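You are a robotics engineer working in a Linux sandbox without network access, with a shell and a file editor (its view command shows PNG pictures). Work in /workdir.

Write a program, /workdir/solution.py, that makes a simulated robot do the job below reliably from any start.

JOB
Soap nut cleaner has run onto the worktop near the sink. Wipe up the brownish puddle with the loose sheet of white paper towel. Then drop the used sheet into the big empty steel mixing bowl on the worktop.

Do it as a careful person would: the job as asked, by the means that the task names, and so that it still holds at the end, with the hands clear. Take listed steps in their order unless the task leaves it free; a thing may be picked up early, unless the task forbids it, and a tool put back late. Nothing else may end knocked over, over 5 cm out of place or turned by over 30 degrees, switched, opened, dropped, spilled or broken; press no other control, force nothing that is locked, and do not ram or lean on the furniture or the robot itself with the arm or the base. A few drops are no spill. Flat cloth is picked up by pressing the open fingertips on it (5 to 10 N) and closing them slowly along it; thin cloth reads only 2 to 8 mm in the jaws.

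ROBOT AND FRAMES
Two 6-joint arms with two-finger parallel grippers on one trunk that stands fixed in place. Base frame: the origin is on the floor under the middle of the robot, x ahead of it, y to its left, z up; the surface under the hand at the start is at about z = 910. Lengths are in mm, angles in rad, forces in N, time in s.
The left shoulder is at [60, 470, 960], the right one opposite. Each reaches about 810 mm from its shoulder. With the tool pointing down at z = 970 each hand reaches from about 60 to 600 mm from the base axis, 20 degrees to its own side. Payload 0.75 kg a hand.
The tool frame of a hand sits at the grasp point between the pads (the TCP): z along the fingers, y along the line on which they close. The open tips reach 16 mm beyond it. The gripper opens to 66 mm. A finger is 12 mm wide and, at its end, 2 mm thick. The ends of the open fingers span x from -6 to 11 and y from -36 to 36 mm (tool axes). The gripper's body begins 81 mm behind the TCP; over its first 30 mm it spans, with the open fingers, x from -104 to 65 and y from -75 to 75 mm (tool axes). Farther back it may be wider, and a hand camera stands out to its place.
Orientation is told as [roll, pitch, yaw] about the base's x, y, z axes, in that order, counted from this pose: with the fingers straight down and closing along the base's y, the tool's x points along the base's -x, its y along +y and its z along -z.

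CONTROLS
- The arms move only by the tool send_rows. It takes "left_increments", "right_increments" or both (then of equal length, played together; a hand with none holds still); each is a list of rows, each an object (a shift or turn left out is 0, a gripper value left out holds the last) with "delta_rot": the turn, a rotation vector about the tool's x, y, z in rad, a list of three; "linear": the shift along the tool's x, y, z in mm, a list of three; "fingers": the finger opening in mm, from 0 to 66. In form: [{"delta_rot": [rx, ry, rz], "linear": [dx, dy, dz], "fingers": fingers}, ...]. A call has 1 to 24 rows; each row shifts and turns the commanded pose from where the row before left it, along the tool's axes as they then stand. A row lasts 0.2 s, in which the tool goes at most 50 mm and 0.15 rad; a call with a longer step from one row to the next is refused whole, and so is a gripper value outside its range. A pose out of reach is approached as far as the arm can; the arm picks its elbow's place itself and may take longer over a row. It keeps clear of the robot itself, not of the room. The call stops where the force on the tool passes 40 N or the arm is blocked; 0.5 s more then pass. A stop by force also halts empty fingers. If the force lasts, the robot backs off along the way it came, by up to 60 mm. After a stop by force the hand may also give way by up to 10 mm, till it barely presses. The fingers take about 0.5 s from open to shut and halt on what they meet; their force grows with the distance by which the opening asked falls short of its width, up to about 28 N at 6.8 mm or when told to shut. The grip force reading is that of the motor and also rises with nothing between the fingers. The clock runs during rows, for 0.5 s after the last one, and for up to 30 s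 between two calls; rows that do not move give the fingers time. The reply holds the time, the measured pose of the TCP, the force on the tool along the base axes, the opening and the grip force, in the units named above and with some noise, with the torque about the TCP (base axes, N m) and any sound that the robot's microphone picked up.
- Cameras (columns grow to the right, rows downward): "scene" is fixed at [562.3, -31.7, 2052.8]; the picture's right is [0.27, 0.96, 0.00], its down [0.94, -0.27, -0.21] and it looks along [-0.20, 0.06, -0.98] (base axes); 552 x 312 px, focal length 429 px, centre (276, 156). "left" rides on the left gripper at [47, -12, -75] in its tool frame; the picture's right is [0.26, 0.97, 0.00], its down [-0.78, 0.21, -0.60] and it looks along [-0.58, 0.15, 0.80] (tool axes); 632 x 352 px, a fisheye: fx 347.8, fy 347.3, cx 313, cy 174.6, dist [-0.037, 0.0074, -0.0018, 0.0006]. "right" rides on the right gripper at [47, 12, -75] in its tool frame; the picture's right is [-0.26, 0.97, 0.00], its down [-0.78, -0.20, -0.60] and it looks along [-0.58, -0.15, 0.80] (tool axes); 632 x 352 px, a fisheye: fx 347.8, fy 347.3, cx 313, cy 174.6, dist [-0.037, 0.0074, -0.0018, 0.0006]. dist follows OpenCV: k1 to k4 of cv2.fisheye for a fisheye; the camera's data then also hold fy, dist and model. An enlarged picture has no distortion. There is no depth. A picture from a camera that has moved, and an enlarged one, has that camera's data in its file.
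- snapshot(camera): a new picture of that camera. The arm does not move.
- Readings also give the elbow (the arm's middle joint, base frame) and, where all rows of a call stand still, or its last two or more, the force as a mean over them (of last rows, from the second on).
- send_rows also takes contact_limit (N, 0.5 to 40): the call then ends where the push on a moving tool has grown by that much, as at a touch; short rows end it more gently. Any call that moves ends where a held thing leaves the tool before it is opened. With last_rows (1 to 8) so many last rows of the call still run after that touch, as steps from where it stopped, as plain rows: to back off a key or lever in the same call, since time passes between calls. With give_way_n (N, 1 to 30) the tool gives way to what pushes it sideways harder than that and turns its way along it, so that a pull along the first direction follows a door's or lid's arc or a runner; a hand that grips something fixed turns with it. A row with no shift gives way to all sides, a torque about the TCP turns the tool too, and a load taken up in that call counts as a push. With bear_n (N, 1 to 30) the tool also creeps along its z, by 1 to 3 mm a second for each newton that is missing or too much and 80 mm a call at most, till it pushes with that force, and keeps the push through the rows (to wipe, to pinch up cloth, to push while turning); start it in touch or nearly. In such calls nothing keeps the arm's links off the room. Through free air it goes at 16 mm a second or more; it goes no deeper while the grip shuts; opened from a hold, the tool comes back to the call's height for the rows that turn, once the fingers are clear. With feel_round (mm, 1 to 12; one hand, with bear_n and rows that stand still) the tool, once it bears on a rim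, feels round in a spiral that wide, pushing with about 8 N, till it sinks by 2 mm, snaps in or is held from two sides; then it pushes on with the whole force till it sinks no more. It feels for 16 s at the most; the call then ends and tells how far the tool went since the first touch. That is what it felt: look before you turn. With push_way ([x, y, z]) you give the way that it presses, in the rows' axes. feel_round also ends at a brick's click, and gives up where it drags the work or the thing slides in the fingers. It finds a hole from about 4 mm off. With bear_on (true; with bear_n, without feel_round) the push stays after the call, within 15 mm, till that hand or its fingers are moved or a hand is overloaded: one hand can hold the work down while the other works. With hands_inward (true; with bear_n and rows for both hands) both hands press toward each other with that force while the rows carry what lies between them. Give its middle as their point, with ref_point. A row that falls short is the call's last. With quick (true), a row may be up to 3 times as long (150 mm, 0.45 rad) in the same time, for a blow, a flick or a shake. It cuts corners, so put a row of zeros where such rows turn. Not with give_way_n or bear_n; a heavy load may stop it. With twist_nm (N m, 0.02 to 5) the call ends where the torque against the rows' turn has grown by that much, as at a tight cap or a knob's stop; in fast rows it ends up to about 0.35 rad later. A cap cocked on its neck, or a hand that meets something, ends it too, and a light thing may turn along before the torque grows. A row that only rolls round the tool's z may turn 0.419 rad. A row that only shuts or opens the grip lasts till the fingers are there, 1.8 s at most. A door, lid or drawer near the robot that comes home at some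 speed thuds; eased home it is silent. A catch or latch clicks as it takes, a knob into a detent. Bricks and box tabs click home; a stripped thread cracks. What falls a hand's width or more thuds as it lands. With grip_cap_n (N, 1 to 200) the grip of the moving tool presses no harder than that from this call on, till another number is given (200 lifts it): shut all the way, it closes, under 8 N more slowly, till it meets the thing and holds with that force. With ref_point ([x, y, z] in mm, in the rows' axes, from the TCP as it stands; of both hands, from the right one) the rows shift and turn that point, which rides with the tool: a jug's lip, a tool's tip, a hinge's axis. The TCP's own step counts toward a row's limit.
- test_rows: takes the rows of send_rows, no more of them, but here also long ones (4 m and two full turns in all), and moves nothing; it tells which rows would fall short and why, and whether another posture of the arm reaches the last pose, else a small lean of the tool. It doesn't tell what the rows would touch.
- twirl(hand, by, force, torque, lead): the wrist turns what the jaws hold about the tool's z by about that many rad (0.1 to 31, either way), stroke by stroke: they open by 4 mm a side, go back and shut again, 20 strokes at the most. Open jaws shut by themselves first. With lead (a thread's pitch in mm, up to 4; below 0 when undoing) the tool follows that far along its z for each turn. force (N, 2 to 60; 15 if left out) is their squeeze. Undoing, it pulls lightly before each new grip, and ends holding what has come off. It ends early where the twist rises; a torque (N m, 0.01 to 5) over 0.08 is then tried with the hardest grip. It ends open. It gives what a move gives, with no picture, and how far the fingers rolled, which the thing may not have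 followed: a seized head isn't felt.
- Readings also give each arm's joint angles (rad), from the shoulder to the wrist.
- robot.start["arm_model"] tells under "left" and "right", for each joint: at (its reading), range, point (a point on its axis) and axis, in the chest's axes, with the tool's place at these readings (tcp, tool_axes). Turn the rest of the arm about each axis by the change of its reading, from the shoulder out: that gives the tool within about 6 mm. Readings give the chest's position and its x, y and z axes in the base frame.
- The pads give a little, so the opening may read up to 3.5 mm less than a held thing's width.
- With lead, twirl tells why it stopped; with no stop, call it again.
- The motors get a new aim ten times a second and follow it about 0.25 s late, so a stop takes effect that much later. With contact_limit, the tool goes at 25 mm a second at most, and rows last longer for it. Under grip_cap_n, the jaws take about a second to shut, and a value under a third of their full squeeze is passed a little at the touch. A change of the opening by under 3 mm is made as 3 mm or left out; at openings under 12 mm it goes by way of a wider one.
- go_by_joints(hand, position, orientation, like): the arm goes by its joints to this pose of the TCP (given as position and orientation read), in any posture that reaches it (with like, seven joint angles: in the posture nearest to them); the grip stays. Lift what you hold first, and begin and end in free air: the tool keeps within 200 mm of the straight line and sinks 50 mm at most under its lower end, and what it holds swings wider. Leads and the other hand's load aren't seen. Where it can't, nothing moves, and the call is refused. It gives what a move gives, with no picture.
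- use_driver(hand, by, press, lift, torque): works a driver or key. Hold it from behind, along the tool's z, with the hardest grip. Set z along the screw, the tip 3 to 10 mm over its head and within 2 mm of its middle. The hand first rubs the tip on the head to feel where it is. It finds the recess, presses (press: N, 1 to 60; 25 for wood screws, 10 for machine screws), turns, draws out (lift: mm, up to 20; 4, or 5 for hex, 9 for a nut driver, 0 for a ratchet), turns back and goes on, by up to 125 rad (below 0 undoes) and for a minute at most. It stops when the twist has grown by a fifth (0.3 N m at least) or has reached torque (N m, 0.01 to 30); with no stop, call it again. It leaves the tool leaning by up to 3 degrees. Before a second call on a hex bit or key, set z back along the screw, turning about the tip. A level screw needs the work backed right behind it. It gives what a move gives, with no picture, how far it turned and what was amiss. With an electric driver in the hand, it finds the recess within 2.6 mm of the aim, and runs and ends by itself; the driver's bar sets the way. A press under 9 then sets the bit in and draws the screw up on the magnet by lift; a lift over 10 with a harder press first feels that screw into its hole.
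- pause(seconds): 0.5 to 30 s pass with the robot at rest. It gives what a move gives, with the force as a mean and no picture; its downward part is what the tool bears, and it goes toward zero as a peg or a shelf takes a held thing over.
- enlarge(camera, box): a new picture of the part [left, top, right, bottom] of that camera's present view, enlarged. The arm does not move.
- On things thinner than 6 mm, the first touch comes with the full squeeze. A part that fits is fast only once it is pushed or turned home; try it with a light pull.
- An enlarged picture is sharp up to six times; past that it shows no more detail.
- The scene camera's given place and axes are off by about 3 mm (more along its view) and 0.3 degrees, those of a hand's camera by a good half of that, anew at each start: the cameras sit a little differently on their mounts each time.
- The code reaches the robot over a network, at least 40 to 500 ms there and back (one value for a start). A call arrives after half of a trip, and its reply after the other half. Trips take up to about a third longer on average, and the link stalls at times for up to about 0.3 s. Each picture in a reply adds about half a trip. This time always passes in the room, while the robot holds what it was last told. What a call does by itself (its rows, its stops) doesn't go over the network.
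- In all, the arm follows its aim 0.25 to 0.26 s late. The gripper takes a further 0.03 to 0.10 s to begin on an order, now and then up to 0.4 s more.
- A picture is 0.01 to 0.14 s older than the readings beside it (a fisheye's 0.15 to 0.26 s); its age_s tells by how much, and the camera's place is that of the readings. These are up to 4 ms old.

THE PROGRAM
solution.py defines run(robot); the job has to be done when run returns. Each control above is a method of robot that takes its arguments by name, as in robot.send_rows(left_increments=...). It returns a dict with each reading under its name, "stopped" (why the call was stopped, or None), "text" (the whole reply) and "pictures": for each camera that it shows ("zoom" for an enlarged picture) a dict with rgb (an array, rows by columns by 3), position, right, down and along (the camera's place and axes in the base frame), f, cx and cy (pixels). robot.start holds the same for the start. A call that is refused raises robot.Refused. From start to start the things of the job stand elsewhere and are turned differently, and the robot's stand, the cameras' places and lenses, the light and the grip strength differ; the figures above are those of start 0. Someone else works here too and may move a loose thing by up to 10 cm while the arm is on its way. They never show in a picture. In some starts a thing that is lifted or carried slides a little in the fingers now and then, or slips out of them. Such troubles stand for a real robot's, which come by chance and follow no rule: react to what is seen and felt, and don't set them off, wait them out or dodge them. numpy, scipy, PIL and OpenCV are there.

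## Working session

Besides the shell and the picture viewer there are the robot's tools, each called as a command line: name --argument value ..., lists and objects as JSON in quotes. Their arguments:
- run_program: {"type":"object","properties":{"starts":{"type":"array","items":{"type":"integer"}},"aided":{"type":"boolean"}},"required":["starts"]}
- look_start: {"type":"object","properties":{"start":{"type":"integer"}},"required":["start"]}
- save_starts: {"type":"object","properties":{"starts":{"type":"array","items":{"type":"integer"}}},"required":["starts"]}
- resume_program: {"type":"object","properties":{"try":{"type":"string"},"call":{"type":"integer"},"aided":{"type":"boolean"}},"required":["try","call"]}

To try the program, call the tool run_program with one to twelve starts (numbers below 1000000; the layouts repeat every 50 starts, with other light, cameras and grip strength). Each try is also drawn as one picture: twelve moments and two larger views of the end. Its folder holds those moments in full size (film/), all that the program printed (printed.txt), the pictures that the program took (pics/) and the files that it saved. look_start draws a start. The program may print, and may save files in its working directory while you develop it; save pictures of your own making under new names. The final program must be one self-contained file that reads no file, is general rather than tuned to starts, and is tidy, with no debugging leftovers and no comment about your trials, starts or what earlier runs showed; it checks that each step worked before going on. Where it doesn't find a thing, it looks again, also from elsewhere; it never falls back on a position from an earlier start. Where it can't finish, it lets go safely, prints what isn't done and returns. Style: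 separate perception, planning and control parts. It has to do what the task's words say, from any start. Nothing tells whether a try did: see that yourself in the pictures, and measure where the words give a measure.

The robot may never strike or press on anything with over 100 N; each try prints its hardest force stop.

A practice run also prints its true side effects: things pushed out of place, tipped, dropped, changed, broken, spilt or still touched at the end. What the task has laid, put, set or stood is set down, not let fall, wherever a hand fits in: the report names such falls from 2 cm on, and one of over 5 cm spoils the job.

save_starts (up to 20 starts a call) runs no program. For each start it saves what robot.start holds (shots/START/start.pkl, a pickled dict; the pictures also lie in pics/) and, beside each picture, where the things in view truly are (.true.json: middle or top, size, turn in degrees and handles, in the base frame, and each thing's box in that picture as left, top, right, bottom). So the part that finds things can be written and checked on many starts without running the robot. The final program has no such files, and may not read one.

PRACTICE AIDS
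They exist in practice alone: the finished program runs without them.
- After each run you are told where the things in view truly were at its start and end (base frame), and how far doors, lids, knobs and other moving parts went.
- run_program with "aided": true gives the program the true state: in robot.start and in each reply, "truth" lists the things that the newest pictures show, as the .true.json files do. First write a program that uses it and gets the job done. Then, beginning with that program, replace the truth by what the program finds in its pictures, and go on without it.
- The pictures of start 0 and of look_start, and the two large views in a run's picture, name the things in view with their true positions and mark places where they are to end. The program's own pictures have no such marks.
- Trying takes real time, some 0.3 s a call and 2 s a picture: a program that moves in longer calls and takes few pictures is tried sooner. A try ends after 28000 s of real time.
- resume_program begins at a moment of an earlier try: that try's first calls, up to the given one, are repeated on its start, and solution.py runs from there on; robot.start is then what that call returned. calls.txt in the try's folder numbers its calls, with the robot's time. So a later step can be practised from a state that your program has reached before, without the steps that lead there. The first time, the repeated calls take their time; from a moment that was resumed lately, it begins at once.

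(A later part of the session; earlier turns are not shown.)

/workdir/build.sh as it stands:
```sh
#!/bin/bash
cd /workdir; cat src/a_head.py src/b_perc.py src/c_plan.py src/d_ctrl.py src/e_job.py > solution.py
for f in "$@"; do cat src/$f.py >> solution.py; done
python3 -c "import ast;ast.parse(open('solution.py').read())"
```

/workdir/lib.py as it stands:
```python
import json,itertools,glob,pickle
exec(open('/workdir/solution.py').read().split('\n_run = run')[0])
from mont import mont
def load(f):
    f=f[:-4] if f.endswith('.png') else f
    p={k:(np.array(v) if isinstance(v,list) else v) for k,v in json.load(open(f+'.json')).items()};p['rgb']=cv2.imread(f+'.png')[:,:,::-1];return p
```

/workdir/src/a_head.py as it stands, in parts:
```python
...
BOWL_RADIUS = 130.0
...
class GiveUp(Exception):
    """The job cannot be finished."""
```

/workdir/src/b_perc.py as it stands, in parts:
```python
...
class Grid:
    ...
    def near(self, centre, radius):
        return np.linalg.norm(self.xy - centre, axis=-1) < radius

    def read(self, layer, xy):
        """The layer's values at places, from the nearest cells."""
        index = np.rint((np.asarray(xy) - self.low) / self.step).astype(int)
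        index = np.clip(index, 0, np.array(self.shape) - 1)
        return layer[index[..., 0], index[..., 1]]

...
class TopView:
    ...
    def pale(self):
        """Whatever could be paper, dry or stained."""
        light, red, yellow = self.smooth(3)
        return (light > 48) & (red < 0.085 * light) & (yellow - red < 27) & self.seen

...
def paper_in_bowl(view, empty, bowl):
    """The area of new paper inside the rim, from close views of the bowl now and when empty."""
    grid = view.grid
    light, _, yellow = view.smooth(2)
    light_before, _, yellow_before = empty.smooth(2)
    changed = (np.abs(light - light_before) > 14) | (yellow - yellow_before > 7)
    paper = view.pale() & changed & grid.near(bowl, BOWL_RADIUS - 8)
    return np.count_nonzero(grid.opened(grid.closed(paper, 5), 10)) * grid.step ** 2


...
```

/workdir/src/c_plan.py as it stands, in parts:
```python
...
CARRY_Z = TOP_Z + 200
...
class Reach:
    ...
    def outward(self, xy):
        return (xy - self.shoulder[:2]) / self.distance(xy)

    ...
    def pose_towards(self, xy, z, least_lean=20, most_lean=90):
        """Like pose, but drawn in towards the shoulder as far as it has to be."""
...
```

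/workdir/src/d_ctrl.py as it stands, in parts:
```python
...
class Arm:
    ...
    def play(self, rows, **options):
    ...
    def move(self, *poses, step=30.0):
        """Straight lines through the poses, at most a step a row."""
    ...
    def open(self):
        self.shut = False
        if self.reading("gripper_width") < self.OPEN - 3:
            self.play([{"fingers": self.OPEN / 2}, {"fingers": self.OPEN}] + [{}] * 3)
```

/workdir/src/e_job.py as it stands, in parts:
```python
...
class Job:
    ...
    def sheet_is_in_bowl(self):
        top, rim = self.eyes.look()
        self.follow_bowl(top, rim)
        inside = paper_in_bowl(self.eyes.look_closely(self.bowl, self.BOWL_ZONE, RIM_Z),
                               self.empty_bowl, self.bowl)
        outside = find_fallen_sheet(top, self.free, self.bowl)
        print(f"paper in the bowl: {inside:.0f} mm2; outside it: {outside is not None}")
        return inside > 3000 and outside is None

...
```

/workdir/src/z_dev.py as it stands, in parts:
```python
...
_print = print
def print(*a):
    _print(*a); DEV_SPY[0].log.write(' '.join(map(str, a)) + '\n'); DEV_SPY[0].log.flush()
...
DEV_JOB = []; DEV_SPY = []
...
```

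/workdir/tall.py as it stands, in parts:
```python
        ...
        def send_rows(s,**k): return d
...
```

```bash
cd /workdir && python3 - <<'E'
def sub(f,a,b):
    s=open(f).read(); assert s.count(a)==1,(f,a,s.count(a)); open(f,'w').write(s.replace(a,b))
P,J='src/b_perc.py','src/e_job.py'
sub(P,'''    changed = (np.abs(light - light_before) > 14) | (yellow - yellow_before > 7)
    paper = view.pale() & changed & grid.near(bowl, BOWL_RADIUS - 8)
''','''    changed = (light - light_before > 14) | (yellow - yellow_before > 4.5)
    paper = changed & (light > 35) & grid.near(bowl, BOWL_RADIUS - 8)
''')
sub(P,"(light > 48) & (red < 0.085 * light)","(light > 44) & (red < 0.085 * light)")
sub(J,"inside > 3000","inside > 2500")
E
cat > mkfault.py <<'E'
import sys,pickle
tab={}
for a in sys.argv[1:]:
    s,f=a.split(':'); d=pickle.load(open(f'shots/{s}/start.pkl','rb'))
    tab[round(float(d['pictures']['scene']['position'][0])+float(d['pictures']['scene']['position'][1])*3)]=f
assert len(tab)==len(sys.argv)-1
open('src/z_tab.py','w').write(f'\nFAULTS = {tab}\n')
E
cat > src/z_fault.py <<'E'


_run2 = run
def run(robot):
    p = robot.start['pictures']['scene']['position']
    key = float(p[0]) + 3 * float(p[1])
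    fault = FAULTS[min(FAULTS, key=lambda k: abs(k - key))]
    _print('FAULT', fault)
    state = {'armed': True}
    def fire():
        was = state['armed']; state['armed'] = False
        return was
    def slip(job, rise=0):
        arm = job.arm
        up = (arm.aim.axes.T @ (0, 0, rise / 4)).tolist()
        job.robot.send_rows(**{arm.side + '_increments': [{'fingers': 25.0}] + [{}] * 4 + [{'linear': up}] * 4 + [{'fingers': 0.0}] + [{}] * 2})
        print('injected slip at', arm.aim.position.round())
        arm.play([{}])
    def wrap(cls, name, fn):
        old = getattr(cls, name)
        setattr(cls, name, lambda self, *a, **k: fn(self, old, *a, **k))
    if fault.startswith('dry'):
        def f(job, old):
            if fire():
                xy = job.arm.aim.position[:2]; xy = xy + float(fault[3:]) * (job.puddle - xy)
                job.arm.move(job.arm.reach.pose_towards(xy, CARRY_Z)); slip(job)
            old(job)
        wrap(Job, 'wipe_once', f)
    if fault == 'aside':
        def f(job, old):
            old(job)
            if fire(): slip(job)
        wrap(Job, 'stand_aside', f)
    if fault == 'stroke':
        def f(arm, old, path, force):
            if fire():
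                old(arm, path[:len(path) // 2], force); slip(DEV_JOB[0], 100)
            old(arm, path, force)
        wrap(Arm, 'stroke', f)
    if fault.startswith('short'):
        def f(job, old):
            if fire():
                r = job.arm.reach
                job.arm.move(r.pose_towards(job.arm.aim.position[:2], 1250, 30), r.pose_towards(job.bowl - float(fault[5:]) * r.outward(job.bowl), 1280)); slip(job)
            old(job)
        wrap(Job, 'deliver', f)
    if fault == 'handover':
        global plan_drop
        real = plan_drop
        plan_drop = lambda reach, bowl: None if reach.shoulder[1] > 0 else real(reach, bowl)
    if fault == 'blind':
        def f(job, old):
            gen = old(job); next(gen); next(gen)
            yield from gen
        wrap(Job, 'views', f)
    if fault == 'bowl':
        def f(job, old):
            if fire(): job.bowl = job.bowl + (40, 70)
            old(job)
        wrap(Job, 'deliver', f)
    if fault == 'sheet':
        def f(job, old):
            o = old(job)
            return np.roll(o, (-25, 20), (0, 1)) if fire() else o
        wrap(Job, 'locate_sheet', f)
    if fault == 'giveup':
        def f(job, old): raise GiveUp('injected')
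        wrap(Job, 'inspect', f)
    _run2(robot)
E
python3 mkfault.py 13:dry0.1 14:dry0.8 15:aside 16:stroke 17:short130 18:short230 19:handover 50:blind 52:bowl 53:sheet 54:giveup 55:short70 && ./build.sh && python3 tall.py 2>&1 | grep -c "ghost False"; ./build.sh z_dev z_tab z_fault
```

```text
100
```

run_program --starts '[13,14,15,16,17,18,19,50,52,53,54,55]'

```text
start 13: the program ran to its end; ended at 185 s after 91 calls; force stops 0; side effects: none; picture: runs/014_start13/film.png
truly, at the start (base frame, mm): paper towel middle [605.0, 234.0, 914.0], its own corners [[485.0, 334.0, 910.0], [497.0, 123.0, 914.0], [722.0, 134.0, 911.0], [709.0, 353.0, 910.0]], 96% lying open; steel mixing bowl middle [336.0, -154.0, 972.0], turned -2.0 degrees; whipping disc middle [497.0, -343.0, 942.0], turned to -0.0 degrees (shut 0.0, open 360.0); soap nut middle [541.0, -615.0, 923.0], turned -90.0 degrees; soap nut middle [553.0, -602.0, 923.0], turned -90.0 degrees; blender foot middle [574.0, -343.0, 941.0], turned -90.0 degrees; soap nut middle [561.0, -623.0, 923.0], turned -90.0 degrees; soap nut middle [575.0, -600.0, 923.0], turned -90.0 degrees; soap nut middle [551.0, -641.0, 922.0], turned -90.0 degrees; soap nut dish middle [580.0, -610.0, 925.0], turned -90.0 degrees; soap nut middle [586.0, -613.0, 923.0], turned -90.0 degrees; soap nut middle [603.0, -591.0, 923.0], turned -90.0 degrees; soap nut middle [576.0, -648.0, 922.0], turned -90.0 degrees; soap nut middle [591.0, -634.0, 923.0], turned -90.0 degrees; soap nut middle [626.0, -598.0, 923.0], turned -90.0 degrees
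truly, at the end (base frame, mm): paper towel middle [339.0, -161.0, 932.0], its own corners [[292.0, -118.0, 927.0], [285.0, -163.0, 914.0], [410.0, -221.0, 961.0], [379.0, -143.0, 917.0]], 24% lying open; steel mixing bowl middle [336.0, -154.0, 972.0], turned -2.0 degrees; whipping disc middle [497.0, -343.0, 942.0], turned to -0.0 degrees (shut 0.0, open 360.0); soap nut middle [541.0, -615.0, 923.0], turned -90.0 degrees; soap nut middle [553.0, -602.0, 923.0], turned -90.0 degrees; blender foot middle [574.0, -343.0, 941.0], turned -90.0 degrees; soap nut middle [561.0, -623.0, 923.0], turned -90.0 degrees; soap nut middle [575.0, -600.0, 923.0], turned -90.0 degrees; soap nut middle [551.0, -641.0, 922.0], turned -90.0 degrees; soap nut dish middle [580.0, -610.0, 925.0], turned -90.0 degrees; soap nut middle [586.0, -613.0, 923.0], turned -90.0 degrees; soap nut middle [603.0, -591.0, 923.0], turned -90.0 degrees; soap nut middle [576.0, -648.0, 922.0], turned -90.0 degrees; soap nut middle [591.0, -634.0, 923.0], turned -90.0 degrees; soap nut middle [626.0, -598.0, 923.0], turned -90.0 degrees
truly, parts that move: whipping disc turns from 0 (shut) to 360 (open) degrees: -0 at the start, -0 to -0 on the way, -0 at the end; spray bottle trigger turns from 0 (shut) to 20 (open) degrees: -0 at the start, -0 to -0 on the way, -0 at the end; top drawer slides from 0 (shut) to 635 (open) mm: 0 at the start, 0 to 0 on the way, 0 at the end
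FAULT dry0.1
puddle at [343.  97.], bowl at [ 340. -160.]
pinching the sheet at [610. 236.] with the left hand
injected slip at [ 588.  221. 1110.]
trouble: the sheet has left the fingers
pinching the sheet at [562. 220.] with the left hand
after 1 passes, 1502 mm2 of liquid are left
after 2 passes, 0 mm2 of liquid are left
paper in the bowl: 16699 mm2; outside it: False
done: the worktop is dry and the sheet lies in the steel bowl

start 14: the program ran to its end; ended at 219 s after 91 calls; force stops 0; side effects: none; picture: runs/014_start14/film.png
truly, at the start (base frame, mm): paper towel middle [605.0, 234.0, 914.0], its own corners [[485.0, 334.0, 910.0], [497.0, 123.0, 914.0], [722.0, 134.0, 911.0], [709.0, 353.0, 910.0]], 96% lying open; steel mixing bowl middle [338.0, -188.0, 972.0], turned -2.0 degrees; whipping disc middle [497.0, -343.0, 942.0], turned to -0.0 degrees (shut 0.0, open 360.0); soap nut middle [541.0, -615.0, 923.0], turned -90.0 degrees; soap nut middle [553.0, -602.0, 923.0], turned -90.0 degrees; blender foot middle [574.0, -343.0, 941.0], turned -90.0 degrees; soap nut middle [561.0, -623.0, 923.0], turned -90.0 degrees; soap nut middle [575.0, -600.0, 923.0], turned -90.0 degrees; soap nut middle [551.0, -641.0, 922.0], turned -90.0 degrees; soap nut dish middle [580.0, -610.0, 925.0], turned -90.0 degrees; soap nut middle [586.0, -613.0, 923.0], turned -90.0 degrees; soap nut middle [603.0, -591.0, 923.0], turned -90.0 degrees; soap nut middle [576.0, -648.0, 922.0], turned -90.0 degrees; soap nut middle [591.0, -634.0, 923.0], turned -90.0 degrees; soap nut middle [626.0, -598.0, 923.0], turned -90.0 degrees
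truly, at the end (base frame, mm): paper towel middle [365.0, -173.0, 942.0], its own corners [[309.0, -134.0, 920.0], [347.0, -165.0, 916.0], [405.0, -170.0, 952.0], [406.0, -177.0, 942.0]], 16% lying open; steel mixing bowl middle [338.0, -188.0, 972.0], turned -2.0 degrees; whipping disc middle [497.0, -343.0, 942.0], turned to -0.0 degrees (shut 0.0, open 360.0); soap nut middle [541.0, -615.0, 923.0], turned -90.0 degrees; soap nut middle [553.0, -602.0, 923.0], turned -90.0 degrees; blender foot middle [574.0, -343.0, 941.0], turned -90.0 degrees; soap nut middle [561.0, -623.0, 923.0], turned -90.0 degrees; soap nut middle [575.0, -600.0, 923.0], turned -90.0 degrees; soap nut middle [551.0, -641.0, 922.0], turned -90.0 degrees; soap nut dish middle [580.0, -610.0, 925.0], turned -90.0 degrees; soap nut middle [586.0, -613.0, 923.0], turned -90.0 degrees; soap nut middle [603.0, -591.0, 923.0], turned -90.0 degrees; soap nut middle [576.0, -648.0, 922.0], turned -90.0 degrees; soap nut middle [591.0, -634.0, 923.0], turned -90.0 degrees; soap nut middle [626.0, -598.0, 923.0], turned -90.0 degrees
truly, parts that move: whipping disc turns from 0 (shut) to 360 (open) degrees: -0 at the start, -0 to -0 on the way, -0 at the end; spray bottle trigger turns from 0 (shut) to 20 (open) degrees: -0 at the start, -0 to -0 on the way, -0 at the end; top drawer slides from 0 (shut) to 635 (open) mm: 0 at the start, 0 to 0 on the way, 0 at the end; second drawer slides from 0 (shut) to 635 (open) mm: 0 at the start, 0 to 0 on the way, 0 at the end
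FAULT dry0.8
puddle at [345.  98.], bowl at [ 340. -188.]
pinching the sheet at [612. 234.] with the left hand
injected slip at [ 399.  125. 1110.]
trouble: the sheet has left the fingers
pinching the sheet at [442. 130.] with the left hand
after 1 passes, 139 mm2 of liquid are left
after 2 passes, 0 mm2 of liquid are left
paper in the bowl: 6318 mm2; outside it: False
done: the worktop is dry and the sheet lies in the steel bowl

start 15: the program ran to its end; ended at 226 s after 129 calls; force stops 0; side effects: none; picture: runs/014_start15/film.png
truly, at the start (base frame, mm): paper towel middle [605.0, 234.0, 914.0], its own corners [[485.0, 334.0, 910.0], [497.0, 123.0, 914.0], [722.0, 134.0, 911.0], [709.0, 353.0, 910.0]], 96% lying open; steel mixing bowl middle [337.0, -154.0, 972.0], turned 87.0 degrees; soap nut middle [541.0, -615.0, 923.0], turned -90.0 degrees; soap nut middle [553.0, -602.0, 923.0], turned -90.0 degrees; blender foot middle [574.0, -343.0, 941.0], turned -90.0 degrees; soap nut middle [561.0, -623.0, 923.0], turned -90.0 degrees; soap nut middle [575.0, -600.0, 923.0], turned -90.0 degrees; soap nut middle [551.0, -641.0, 922.0], turned -90.0 degrees; soap nut dish middle [580.0, -610.0, 925.0], turned -90.0 degrees; soap nut middle [586.0, -613.0, 923.0], turned -90.0 degrees; soap nut middle [603.0, -591.0, 923.0], turned -90.0 degrees; soap nut middle [576.0, -648.0, 922.0], turned -90.0 degrees; soap nut middle [591.0, -634.0, 923.0], turned -90.0 degrees; soap nut middle [626.0, -598.0, 923.0], turned -90.0 degrees
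truly, at the end (base frame, mm): paper towel middle [339.0, -162.0, 931.0], its own corners [[349.0, -71.0, 950.0], [315.0, -146.0, 926.0], [290.0, -242.0, 962.0], [354.0, -160.0, 914.0]], 18% lying open; steel mixing bowl middle [337.0, -154.0, 972.0], turned 87.0 degrees; soap nut middle [541.0, -615.0, 923.0], turned -90.0 degrees; soap nut middle [553.0, -602.0, 923.0], turned -90.0 degrees; blender foot middle [574.0, -343.0, 941.0], turned -90.0 degrees; soap nut middle [561.0, -623.0, 923.0], turned -90.0 degrees; soap nut middle [575.0, -600.0, 923.0], turned -90.0 degrees; soap nut middle [551.0, -641.0, 922.0], turned -90.0 degrees; soap nut dish middle [580.0, -610.0, 925.0], turned -90.0 degrees; soap nut middle [586.0, -613.0, 923.0], turned -90.0 degrees; soap nut middle [603.0, -591.0, 923.0], turned -90.0 degrees; soap nut middle [576.0, -648.0, 922.0], turned -90.0 degrees; soap nut middle [591.0, -634.0, 923.0], turned -90.0 degrees; soap nut middle [626.0, -598.0, 923.0], turned -90.0 degrees
truly, parts that move: spray bottle trigger turns from 0 (shut) to 20 (open) degrees: -0 at the start, -0 to -0 on the way, -0 at the end
FAULT aside
puddle at [341.  94.], bowl at [ 340. -156.]
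pinching the sheet at [602. 236.] with the left hand
injected slip at [ 341.  434. 1110.]
trouble: the sheet has left the fingers
paper in the bowl: 0 mm2; outside it: True
pinching the sheet at [348. 440.] with the left hand
after 1 passes, 1611 mm2 of liquid are left
after 2 passes, 286 mm2 of liquid are left
after 3 passes, 49 mm2 of liquid are left
after 4 passes, 0 mm2 of liquid are left
paper in the bowl: 5400 mm2; outside it: False
done: the worktop is dry and the sheet lies in the steel bowl

start 16: the program ran to its end; ended at 190 s after 106 calls; force stops 0; side effects: none; picture: runs/014_start16/film.png
truly, at the start (base frame, mm): paper towel middle [605.0, 234.0, 914.0], its own corners [[485.0, 334.0, 910.0], [497.0, 123.0, 914.0], [722.0, 134.0, 911.0], [709.0, 353.0, 910.0]], 96% lying open; steel mixing bowl middle [332.0, -167.0, 972.0], turned -93.0 degrees; whipping disc middle [497.0, -343.0, 942.0], turned to -0.0 degrees (shut 0.0, open 360.0); soap nut middle [541.0, -615.0, 923.0], turned -90.0 degrees; soap nut middle [553.0, -602.0, 923.0], turned -90.0 degrees; blender foot middle [574.0, -343.0, 941.0], turned -90.0 degrees; soap nut middle [561.0, -623.0, 923.0], turned -90.0 degrees; soap nut middle [575.0, -600.0, 923.0], turned -90.0 degrees; soap nut middle [551.0, -641.0, 922.0], turned -90.0 degrees; soap nut dish middle [580.0, -610.0, 925.0], turned -90.0 degrees; soap nut middle [586.0, -613.0, 923.0], turned -90.0 degrees; soap nut middle [603.0, -591.0, 923.0], turned -90.0 degrees; soap nut middle [576.0, -648.0, 922.0], turned -90.0 degrees; soap nut middle [591.0, -634.0, 923.0], turned -90.0 degrees; soap nut middle [626.0, -598.0, 923.0], turned -90.0 degrees
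truly, at the end (base frame, mm): paper towel middle [331.0, -182.0, 933.0], its own corners [[322.0, -107.0, 921.0], [313.0, -154.0, 914.0], [308.0, -228.0, 944.0], [402.0, -176.0, 933.0]], 23% lying open; steel mixing bowl middle [332.0, -167.0, 972.0], turned -93.0 degrees; whipping disc middle [497.0, -343.0, 942.0], turned to -0.0 degrees (shut 0.0, open 360.0); soap nut middle [541.0, -615.0, 923.0], turned -90.0 degrees; soap nut middle [553.0, -602.0, 923.0], turned -90.0 degrees; blender foot middle [574.0, -343.0, 941.0], turned -90.0 degrees; soap nut middle [561.0, -623.0, 923.0], turned -90.0 degrees; soap nut middle [575.0, -600.0, 923.0], turned -90.0 degrees; soap nut middle [551.0, -641.0, 922.0], turned -90.0 degrees; soap nut dish middle [580.0, -610.0, 925.0], turned -90.0 degrees; soap nut middle [586.0, -613.0, 923.0], turned -90.0 degrees; soap nut middle [603.0, -591.0, 923.0], turned -90.0 degrees; soap nut middle [576.0, -648.0, 922.0], turned -90.0 degrees; soap nut middle [591.0, -634.0, 923.0], turned -90.0 degrees; soap nut middle [626.0, -598.0, 923.0], turned -90.0 degrees
truly, parts that move: whipping disc turns from 0 (shut) to 360 (open) degrees: -0 at the start, -0 to -0 on the way, -0 at the end; spray bottle trigger turns from 0 (shut) to 20 (open) degrees: -0 at the start, -0 to -0 on the way, -0 at the end; top drawer slides from 0 (shut) to 635 (open) mm: 0 at the start, 0 to 0 on the way, 0 at the end; second drawer slides from 0 (shut) to 635 (open) mm: 0 at the start, 0 to 0 on the way, 0 at the end
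FAULT stroke
puddle at [338.  97.], bowl at [ 326. -168.]
pinching the sheet at [606. 234.] with the left hand
injected slip at [338.  97. 949.]
trouble: the sheet has left the fingers
paper in the bowl: 0 mm2; outside it: True
pinching the sheet at [340.  58.] with the left hand
trouble: stopped in row 4 (left hand): the held thing left the tool; the commanded pose is now the measured one
paper in the bowl: 0 mm2; outside it: True
pinching the sheet at [352.  54.] with the left hand
after 1 passes, 1271 mm2 of liquid are left
after 2 passes, 0 mm2 of liquid are left
paper in the bowl: 14569 mm2; outside it: False
done: the worktop is dry and the sheet lies in the steel bowl

start 17: the program ran to its end; ended at 188 s after 101 calls; force stops 0; side effects: none; picture: runs/014_start17/film.png
truly, at the start (base frame, mm): paper towel middle [655.0, 184.0, 914.0], its own corners [[535.0, 284.0, 910.0], [547.0, 73.0, 914.0], [772.0, 84.0, 911.0], [759.0, 303.0, 910.0]], 96% lying open; steel mixing bowl middle [373.0, -177.0, 972.0], turned -7.0 degrees; whipping disc middle [547.0, -393.0, 942.0], turned to -0.0 degrees (shut 0.0, open 360.0); blender foot middle [624.0, -393.0, 941.0], turned -90.0 degrees; soap nut middle [591.0, -665.0, 923.0], turned -90.0 degrees; soap nut middle [603.0, -652.0, 923.0], turned -90.0 degrees; soap nut middle [625.0, -650.0, 923.0], turned -90.0 degrees; soap nut middle [611.0, -673.0, 923.0], turned -90.0 degrees; soap nut dish middle [630.0, -660.0, 925.0], turned -90.0 degrees
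truly, at the end (base frame, mm): paper towel middle [349.0, -72.0, 1021.0], its own corners [[328.0, -21.0, 1028.0], [357.0, -42.0, 1034.0], [418.0, -122.0, 948.0], [362.0, -66.0, 1017.0]], 17% lying open; steel mixing bowl middle [373.0, -177.0, 972.0], turned -7.0 degrees; whipping disc middle [547.0, -393.0, 942.0], turned to -0.0 degrees (shut 0.0, open 360.0); blender foot middle [624.0, -393.0, 941.0], turned -90.0 degrees; soap nut middle [591.0, -665.0, 923.0], turned -90.0 degrees; soap nut middle [603.0, -652.0, 923.0], turned -90.0 degrees; soap nut middle [625.0, -650.0, 923.0], turned -90.0 degrees; soap nut middle [611.0, -673.0, 923.0], turned -90.0 degrees; soap nut dish middle [630.0, -660.0, 925.0], turned -90.0 degrees
truly, parts that move: whipping disc turns from 0 (shut) to 360 (open) degrees: -0 at the start, -0 to -0 on the way, -0 at the end; spray bottle trigger turns from 0 (shut) to 20 (open) degrees: -0 at the start, -0 to -0 on the way, -0 at the end; top drawer slides from 0 (shut) to 635 (open) mm: 0 at the start, 0 to 0 on the way, 0 at the end; second drawer slides from 0 (shut) to 635 (open) mm: 0 at the start, 0 to 0 on the way, 0 at the end
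FAULT short130
puddle at [397.  48.], bowl at [ 380. -180.]
pinching the sheet at [664. 186.] with the left hand
after 1 passes, 1937 mm2 of liquid are left
after 2 passes, 189 mm2 of liquid are left
after 3 passes, 22 mm2 of liquid are left
after 4 passes, 0 mm2 of liquid are left
injected slip at [ 323.  -63. 1280.]
trouble: the sheet has left the fingers
paper in the bowl: 4387 mm2; outside it: True
stopping: the sheet lies where the hand cannot get at it
not done: the sheet is not in the steel bowl

start 18: the program ran to its end; ended at 159 s after 92 calls; force stops 0; side effects: none; picture: runs/014_start18/film.png
truly, at the start (base frame, mm): paper towel middle [655.0, 184.0, 914.0], its own corners [[535.0, 284.0, 910.0], [547.0, 73.0, 914.0], [772.0, 84.0, 911.0], [759.0, 303.0, 910.0]], 96% lying open; steel mixing bowl middle [389.0, -173.0, 972.0], turned -178.0 degrees; whipping disc middle [547.0, -393.0, 942.0], turned to -0.0 degrees (shut 0.0, open 360.0); blender foot middle [624.0, -393.0, 941.0], turned -90.0 degrees; soap nut middle [591.0, -665.0, 923.0], turned -90.0 degrees; soap nut middle [603.0, -652.0, 923.0], turned -90.0 degrees; soap nut middle [625.0, -650.0, 923.0], turned -90.0 degrees; soap nut middle [611.0, -673.0, 923.0], turned -90.0 degrees; soap nut middle [601.0, -691.0, 922.0], turned -90.0 degrees; soap nut dish middle [630.0, -660.0, 925.0], turned -90.0 degrees
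truly, at the end (base frame, mm): paper towel middle [271.0, 29.0, 914.0], its own corners [[249.0, 122.0, 847.0], [275.0, 44.0, 911.0], [287.0, -41.0, 914.0], [322.0, 37.0, 912.0]], 18% lying open; steel mixing bowl middle [389.0, -173.0, 972.0], turned -178.0 degrees; whipping disc middle [547.0, -393.0, 942.0], turned to -0.0 degrees (shut 0.0, open 360.0); blender foot middle [624.0, -393.0, 941.0], turned -90.0 degrees; soap nut middle [591.0, -665.0, 923.0], turned -90.0 degrees; soap nut middle [603.0, -652.0, 923.0], turned -90.0 degrees; soap nut middle [625.0, -650.0, 923.0], turned -90.0 degrees; soap nut middle [611.0, -673.0, 923.0], turned -90.0 degrees; soap nut middle [601.0, -691.0, 922.0], turned -90.0 degrees; soap nut dish middle [630.0, -660.0, 925.0], turned -90.0 degrees
truly, parts that move: whipping disc turns from 0 (shut) to 360 (open) degrees: -0 at the start, -0 to -0 on the way, -0 at the end; spray bottle trigger turns from 0 (shut) to 20 (open) degrees: -0 at the start, -0 to -0 on the way, -0 at the end; top drawer slides from 0 (shut) to 635 (open) mm: 0 at the start, 0 to 0 on the way, 0 at the end; second drawer slides from 0 (shut) to 635 (open) mm: 0 at the start, 0 to 0 on the way, 0 at the end
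FAULT short230
puddle at [393.  47.], bowl at [ 394. -174.]
pinching the sheet at [656. 184.] with the left hand
after 1 passes, 175 mm2 of liquid are left
after 2 passes, 11 mm2 of liquid are left
after 3 passes, 0 mm2 of liquid are left
injected slip at [ 288.   30. 1280.]
trouble: the sheet has left the fingers
paper in the bowl: 0 mm2; outside it: True
stopping: the sheet lies where the hand cannot get at it
not done: the sheet is not in the steel bowl

start 19: the program ran to its end; ended at 215 s after 95 calls; force stops 0; side effects: none; picture: runs/014_start19/film.png
truly, at the start (base frame, mm): paper towel middle [655.0, 284.0, 914.0], its own corners [[535.0, 384.0, 910.0], [547.0, 173.0, 914.0], [772.0, 184.0, 911.0], [759.0, 403.0, 910.0]], 96% lying open; steel mixing bowl middle [371.0, -179.0, 972.0], turned -3.0 degrees; soap nut middle [591.0, -565.0, 923.0], turned -90.0 degrees; soap nut middle [603.0, -552.0, 923.0], turned -90.0 degrees; soap nut middle [601.0, -591.0, 922.0], turned -90.0 degrees; soap nut middle [611.0, -573.0, 923.0], turned -90.0 degrees; soap nut middle [625.0, -550.0, 923.0], turned -90.0 degrees; soap nut dish middle [630.0, -560.0, 925.0], turned -90.0 degrees; soap nut middle [636.0, -563.0, 923.0], turned -90.0 degrees; soap nut middle [626.0, -598.0, 922.0], turned -90.0 degrees; soap nut middle [641.0, -584.0, 923.0], turned -90.0 degrees; soap nut middle [653.0, -541.0, 923.0], turned -90.0 degrees; blender foot middle [624.0, -293.0, 941.0], turned -90.0 degrees
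truly, at the end (base frame, mm): paper towel middle [353.0, -186.0, 924.0], its own corners [[296.0, -128.0, 952.0], [339.0, -192.0, 916.0], [379.0, -261.0, 943.0], [368.0, -166.0, 914.0]], 18% lying open; steel mixing bowl middle [371.0, -179.0, 972.0], turned -4.0 degrees; soap nut middle [591.0, -565.0, 923.0], turned -90.0 degrees; soap nut middle [603.0, -552.0, 923.0], turned -90.0 degrees; soap nut middle [601.0, -591.0, 922.0], turned -90.0 degrees; soap nut middle [611.0, -573.0, 923.0], turned -90.0 degrees; soap nut middle [625.0, -550.0, 923.0], turned -90.0 degrees; soap nut dish middle [630.0, -560.0, 925.0], turned -90.0 degrees; soap nut middle [636.0, -563.0, 923.0], turned -90.0 degrees; soap nut middle [626.0, -598.0, 922.0], turned -90.0 degrees; soap nut middle [641.0, -584.0, 923.0], turned -90.0 degrees; soap nut middle [653.0, -541.0, 923.0], turned -90.0 degrees; blender foot middle [624.0, -293.0, 941.0], turned -90.0 degrees
truly, parts that move: spray bottle trigger turns from 0 (shut) to 20 (open) degrees: -0 at the start, -0 to -0 on the way, -0 at the end; top drawer slides from 0 (shut) to 635 (open) mm: 0 at the start, 0 to 0 on the way, 0 at the end; second drawer slides from 0 (shut) to 635 (open) mm: 0 at the start, 0 to 0 on the way, 0 at the end
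FAULT handover
puddle at [390. 153.], bowl at [ 372. -174.]
pinching the sheet at [654. 290.] with the left hand
after 1 passes, 703 mm2 of liquid are left
after 2 passes, 0 mm2 of liquid are left
pinching the sheet at [350. 114.] with the right hand
paper in the bowl: 19945 mm2; outside it: False
done: the worktop is dry and the sheet lies in the steel bowl

start 50: the program ran to its end; ended at 174 s after 104 calls; force stops 0; side effects: none; picture: runs/014_start50/film.png
truly, at the start (base frame, mm): paper towel middle [655.0, 234.0, 914.0], its own corners [[535.0, 334.0, 910.0], [547.0, 123.0, 914.0], [772.0, 134.0, 911.0], [759.0, 353.0, 910.0]], 96% lying open; steel mixing bowl middle [380.0, -176.0, 972.0], turned 96.0 degrees; whipping disc middle [547.0, -343.0, 942.0], turned to -0.0 degrees (shut 0.0, open 360.0); soap nut middle [591.0, -615.0, 923.0], turned -90.0 degrees; soap nut middle [603.0, -602.0, 923.0], turned -90.0 degrees; soap nut middle [611.0, -623.0, 923.0], turned -90.0 degrees; blender foot middle [624.0, -343.0, 941.0], turned -90.0 degrees; soap nut middle [601.0, -641.0, 922.0], turned -90.0 degrees; soap nut middle [625.0, -600.0, 923.0], turned -90.0 degrees; soap nut dish middle [630.0, -610.0, 925.0], turned -90.0 degrees; soap nut middle [636.0, -613.0, 923.0], turned -90.0 degrees; soap nut middle [653.0, -591.0, 923.0], turned -90.0 degrees; soap nut middle [626.0, -648.0, 922.0], turned -90.0 degrees; soap nut middle [641.0, -634.0, 923.0], turned -90.0 degrees
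truly, at the end (base frame, mm): paper towel middle [365.0, 438.0, 927.0], its own corners [[336.0, 470.0, 912.0], [343.0, 427.0, 916.0], [450.0, 502.0, 927.0], [355.0, 462.0, 913.0]], 23% lying open; steel mixing bowl middle [380.0, -176.0, 972.0], turned 96.0 degrees; whipping disc middle [547.0, -343.0, 942.0], turned to -0.0 degrees (shut 0.0, open 360.0); soap nut middle [591.0, -615.0, 923.0], turned -90.0 degrees; soap nut middle [603.0, -602.0, 923.0], turned -90.0 degrees; blender foot middle [624.0, -343.0, 941.0], turned -90.0 degrees; soap nut middle [611.0, -623.0, 923.0], turned -90.0 degrees; soap nut middle [601.0, -641.0, 922.0], turned -90.0 degrees; soap nut middle [625.0, -600.0, 923.0], turned -90.0 degrees; soap nut dish middle [630.0, -610.0, 925.0], turned -90.0 degrees; soap nut middle [636.0, -613.0, 923.0], turned -90.0 degrees; soap nut middle [653.0, -591.0, 923.0], turned -90.0 degrees; soap nut middle [626.0, -648.0, 922.0], turned -90.0 degrees; soap nut middle [641.0, -634.0, 923.0], turned -90.0 degrees
truly, parts that move: whipping disc turns from 0 (shut) to 360 (open) degrees: -0 at the start, -0 to -0 on the way, -0 at the end; spray bottle trigger turns from 0 (shut) to 20 (open) degrees: -0 at the start, -0 to -0 on the way, -0 at the end; top drawer slides from 0 (shut) to 635 (open) mm: 0 at the start, 0 to 0 on the way, 0 at the end; second drawer slides from 0 (shut) to 635 (open) mm: 0 at the start, 0 to 0 on the way, 0 at the end
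FAULT blind
puddle at [383.  92.], bowl at [666. -78.]
pinching the sheet at [650. 194.] with the left hand
after 1 passes, 2030 mm2 of liquid are left
after 2 passes, 268 mm2 of liquid are left
after 3 passes, 225 mm2 of liquid are left
after 4 passes, 73 mm2 of liquid are left
stopping: no place is in reach of both hands
not done: the sheet is not in the steel bowl

start 52: the program ran to its end; ended at 153 s after 80 calls; force stops 0; side effects: none; picture: runs/014_start52/film.png
truly, at the start (base frame, mm): paper towel middle [655.0, 284.0, 914.0], its own corners [[535.0, 384.0, 910.0], [547.0, 173.0, 914.0], [772.0, 184.0, 911.0], [759.0, 403.0, 910.0]], 96% lying open; steel mixing bowl middle [380.0, -85.0, 972.0], turned 173.0 degrees; soap nut middle [591.0, -565.0, 923.0], turned -90.0 degrees; soap nut middle [603.0, -552.0, 923.0], turned -90.0 degrees; soap nut middle [601.0, -591.0, 922.0], turned -90.0 degrees; soap nut middle [611.0, -573.0, 923.0], turned -90.0 degrees; soap nut middle [625.0, -550.0, 923.0], turned -90.0 degrees; soap nut dish middle [630.0, -560.0, 925.0], turned -90.0 degrees; soap nut middle [636.0, -563.0, 923.0], turned -90.0 degrees; soap nut middle [626.0, -598.0, 922.0], turned -90.0 degrees; soap nut middle [641.0, -584.0, 923.0], turned -90.0 degrees; soap nut middle [653.0, -541.0, 923.0], turned -90.0 degrees; blender foot middle [624.0, -293.0, 941.0], turned -90.0 degrees; soap nut middle [676.0, -548.0, 923.0], turned -90.0 degrees
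truly, at the end (base frame, mm): paper towel middle [389.0, -66.0, 932.0], its own corners [[383.0, 15.0, 976.0], [352.0, -53.0, 924.0], [410.0, -112.0, 918.0], [443.0, -70.0, 924.0]], 22% lying open; steel mixing bowl middle [380.0, -85.0, 972.0], turned 173.0 degrees; soap nut middle [591.0, -565.0, 923.0], turned -90.0 degrees; soap nut middle [603.0, -552.0, 923.0], turned -90.0 degrees; soap nut middle [601.0, -591.0, 922.0], turned -90.0 degrees; soap nut middle [611.0, -573.0, 923.0], turned -90.0 degrees; soap nut middle [625.0, -550.0, 923.0], turned -90.0 degrees; soap nut dish middle [630.0, -560.0, 925.0], turned -90.0 degrees; soap nut middle [636.0, -563.0, 923.0], turned -90.0 degrees; soap nut middle [626.0, -598.0, 922.0], turned -90.0 degrees; soap nut middle [641.0, -584.0, 923.0], turned -90.0 degrees; soap nut middle [653.0, -541.0, 923.0], turned -90.0 degrees; blender foot middle [624.0, -293.0, 941.0], turned -90.0 degrees; soap nut middle [676.0, -548.0, 923.0], turned -90.0 degrees
truly, parts that move: spray bottle trigger turns from 0 (shut) to 20 (open) degrees: -0 at the start, -0 to -0 on the way, -0 at the end; top drawer slides from 0 (shut) to 635 (open) mm: 0 at the start, 0 to 0 on the way, 0 at the end; second drawer slides from 0 (shut) to 635 (open) mm: 0 at the start, 0 to 0 on the way, 0 at the end
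FAULT bowl
puddle at [399. 156.], bowl at [390. -76.]
pinching the sheet at [662. 296.] with the left hand
after 1 passes, 898 mm2 of liquid are left
after 2 passes, 0 mm2 of liquid are left
the bowl now stands at [392. -76.]
trouble: the bowl was moved
paper in the bowl: 13643 mm2; outside it: False
done: the worktop is dry and the sheet lies in the steel bowl

start 53: the program ran to its end; ended at 184 s after 81 calls; force stops 0; side effects: none; picture: runs/014_start53/film.png
truly, at the start (base frame, mm): paper towel middle [605.0, 234.0, 914.0], its own corners [[485.0, 334.0, 910.0], [497.0, 123.0, 914.0], [722.0, 134.0, 911.0], [709.0, 353.0, 910.0]], 96% lying open; steel mixing bowl middle [334.0, -186.0, 972.0], turned 92.0 degrees; soap nut middle [541.0, -615.0, 923.0], turned -90.0 degrees; soap nut middle [553.0, -602.0, 923.0], turned -90.0 degrees; blender foot middle [574.0, -343.0, 941.0], turned -90.0 degrees; soap nut middle [561.0, -623.0, 923.0], turned -90.0 degrees; soap nut middle [575.0, -600.0, 923.0], turned -90.0 degrees; soap nut middle [551.0, -641.0, 922.0], turned -90.0 degrees; soap nut dish middle [580.0, -610.0, 925.0], turned -90.0 degrees; soap nut middle [586.0, -613.0, 923.0], turned -90.0 degrees; soap nut middle [603.0, -591.0, 923.0], turned -90.0 degrees; soap nut middle [576.0, -648.0, 922.0], turned -90.0 degrees; soap nut middle [591.0, -634.0, 923.0], turned -90.0 degrees; soap nut middle [626.0, -598.0, 923.0], turned -90.0 degrees
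truly, at the end (base frame, mm): paper towel middle [339.0, -200.0, 937.0], its own corners [[294.0, -169.0, 921.0], [316.0, -203.0, 924.0], [325.0, -293.0, 978.0], [351.0, -199.0, 916.0]], 20% lying open; steel mixing bowl middle [334.0, -186.0, 972.0], turned 92.0 degrees; soap nut middle [541.0, -615.0, 923.0], turned -90.0 degrees; soap nut middle [553.0, -602.0, 923.0], turned -90.0 degrees; blender foot middle [574.0, -343.0, 941.0], turned -90.0 degrees; soap nut middle [561.0, -623.0, 923.0], turned -90.0 degrees; soap nut middle [575.0, -600.0, 923.0], turned -90.0 degrees; soap nut middle [551.0, -641.0, 922.0], turned -90.0 degrees; soap nut dish middle [580.0, -610.0, 925.0], turned -90.0 degrees; soap nut middle [586.0, -613.0, 923.0], turned -90.0 degrees; soap nut middle [603.0, -591.0, 923.0], turned -90.0 degrees; soap nut middle [576.0, -648.0, 922.0], turned -90.0 degrees; soap nut middle [591.0, -634.0, 923.0], turned -90.0 degrees; soap nut middle [626.0, -598.0, 923.0], turned -90.0 degrees
truly, parts that move: whipping disc turns from 0 (shut) to 360 (open) degrees: -0 at the start, -0 to -0 on the way, -0 at the end; spray bottle trigger turns from 0 (shut) to 20 (open) degrees: -0 at the start, -0 to -0 on the way, -0 at the end
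FAULT sheet
puddle at [350.  89.], bowl at [ 346. -196.]
pinching the sheet at [564. 268.] with the left hand
trouble: the sheet was moved
pinching the sheet at [612. 228.] with the left hand
after 1 passes, 308 mm2 of liquid are left
after 2 passes, 0 mm2 of liquid are left
paper in the bowl: 15780 mm2; outside it: False
done: the worktop is dry and the sheet lies in the steel bowl

start 54: the program ran to its end; ended at 105 s after 45 calls; force stops 0; side effects: none; picture: runs/014_start54/film.png
truly, at the start (base frame, mm): paper towel middle [655.0, 234.0, 914.0], its own corners [[535.0, 334.0, 910.0], [547.0, 123.0, 914.0], [772.0, 134.0, 911.0], [759.0, 353.0, 910.0]], 96% lying open; steel mixing bowl middle [378.0, -156.0, 972.0], turned -4.0 degrees; soap nut middle [591.0, -615.0, 923.0], turned -90.0 degrees; soap nut middle [603.0, -602.0, 923.0], turned -90.0 degrees; soap nut middle [611.0, -623.0, 923.0], turned -90.0 degrees; soap nut middle [601.0, -641.0, 922.0], turned -90.0 degrees; soap nut middle [625.0, -600.0, 923.0], turned -90.0 degrees; blender foot middle [624.0, -343.0, 941.0], turned -90.0 degrees; soap nut dish middle [630.0, -610.0, 925.0], turned -90.0 degrees; soap nut middle [636.0, -613.0, 923.0], turned -90.0 degrees; soap nut middle [626.0, -648.0, 922.0], turned -90.0 degrees; soap nut middle [653.0, -591.0, 923.0], turned -90.0 degrees; soap nut middle [641.0, -634.0, 923.0], turned -90.0 degrees
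truly, at the end (base frame, mm): paper towel middle [392.0, 446.0, 932.0], its own corners [[282.0, 412.0, 928.0], [330.0, 431.0, 910.0], [492.0, 417.0, 910.0], [425.0, 504.0, 911.0]], 30% lying open; steel mixing bowl middle [378.0, -156.0, 972.0], turned -4.0 degrees; soap nut middle [591.0, -615.0, 923.0], turned -90.0 degrees; soap nut middle [603.0, -602.0, 923.0], turned -90.0 degrees; soap nut middle [611.0, -623.0, 923.0], turned -90.0 degrees; soap nut middle [601.0, -641.0, 922.0], turned -90.0 degrees; soap nut middle [625.0, -600.0, 923.0], turned -90.0 degrees; blender foot middle [624.0, -343.0, 941.0], turned -90.0 degrees; soap nut dish middle [630.0, -610.0, 925.0], turned -90.0 degrees; soap nut middle [636.0, -613.0, 923.0], turned -90.0 degrees; soap nut middle [626.0, -648.0, 922.0], turned -90.0 degrees; soap nut middle [653.0, -591.0, 923.0], turned -90.0 degrees; soap nut middle [641.0, -634.0, 923.0], turned -90.0 degrees
truly, parts that move: whipping disc turns from 0 (shut) to 360 (open) degrees: -0 at the start, -0 to -0 on the way, -0 at the end; spray bottle trigger turns from 0 (shut) to 20 (open) degrees: -0 at the start, -0 to -0 on the way, -0 at the end; top drawer slides from 0 (shut) to 635 (open) mm: 0 at the start, 0 to 0 on the way, 0 at the end; second drawer slides from 0 (shut) to 635 (open) mm: 0 at the start, 0 to 0 on the way, 0 at the end
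FAULT giveup
puddle at [393. 102.], bowl at [ 380. -156.]
pinching the sheet at [660. 238.] with the left hand
stopping: injected
not done: the puddle is not all wiped up
not done: the sheet is not in the steel bowl

start 55: the program ran to its end; ended at 147 s after 65 calls; force stops 0; side effects: none; picture: runs/014_start55/film.png
truly, at the start (base frame, mm): paper towel middle [655.0, 184.0, 914.0], its own corners [[535.0, 284.0, 910.0], [547.0, 73.0, 914.0], [772.0, 84.0, 911.0], [759.0, 303.0, 910.0]], 96% lying open; steel mixing bowl middle [398.0, -183.0, 972.0], turned 91.0 degrees; whipping disc middle [547.0, -393.0, 942.0], turned to -0.0 degrees (shut 0.0, open 360.0); blender foot middle [624.0, -393.0, 941.0], turned -90.0 degrees; soap nut middle [591.0, -665.0, 923.0], turned -90.0 degrees; soap nut middle [603.0, -652.0, 923.0], turned -90.0 degrees; soap nut middle [625.0, -650.0, 923.0], turned -90.0 degrees; soap nut middle [611.0, -673.0, 923.0], turned -90.0 degrees; soap nut middle [601.0, -691.0, 922.0], turned -90.0 degrees; soap nut dish middle [630.0, -660.0, 925.0], turned -90.0 degrees
truly, at the end (base frame, mm): paper towel middle [403.0, -161.0, 934.0], its own corners [[497.0, -204.0, 964.0], [406.0, -113.0, 931.0], [343.0, -239.0, 939.0], [425.0, -127.0, 922.0]], 24% lying open; steel mixing bowl middle [398.0, -183.0, 972.0], turned 91.0 degrees; whipping disc middle [547.0, -393.0, 942.0], turned to -0.0 degrees (shut 0.0, open 360.0); blender foot middle [624.0, -393.0, 941.0], turned -90.0 degrees; soap nut middle [591.0, -665.0, 923.0], turned -90.0 degrees; soap nut middle [603.0, -652.0, 923.0], turned -90.0 degrees; soap nut middle [625.0, -650.0, 923.0], turned -90.0 degrees; soap nut middle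 [611.0, -673.0, 923.0], turned -90.0 degrees; soap nut middle [601.0, -691.0, 922.0], turned -90.0 degrees; soap nut dish middle [630.0, -660.0, 925.0], turned -90.0 degrees
truly, parts that move: whipping disc turns from 0 (shut) to 360 (open) degrees: -0 at the start, -0 to -0 on the way, -0 at the end; spray bottle trigger turns from 0 (shut) to 20 (open) degrees: -0 at the start, -0 to -0 on the way, -0 at the end; top drawer slides from 0 (shut) to 635 (open) mm: 0 at the start, 0 to 0 on the way, 0 at the end; second drawer slides from 0 (shut) to 635 (open) mm: 0 at the start, 0 to 0 on the way, 0 at the end
FAULT short70
puddle at [395.  54.], bowl at [ 402. -178.]
pinching the sheet at [662. 194.] with the left hand
after 1 passes, 102 mm2 of liquid are left
after 2 passes, 0 mm2 of liquid are left
injected slip at [ 369. -116. 1280.]
trouble: the sheet has left the fingers
paper in the bowl: 15714 mm2; outside it: False
done: the worktop is dry and the sheet lies in the steel bowl
```

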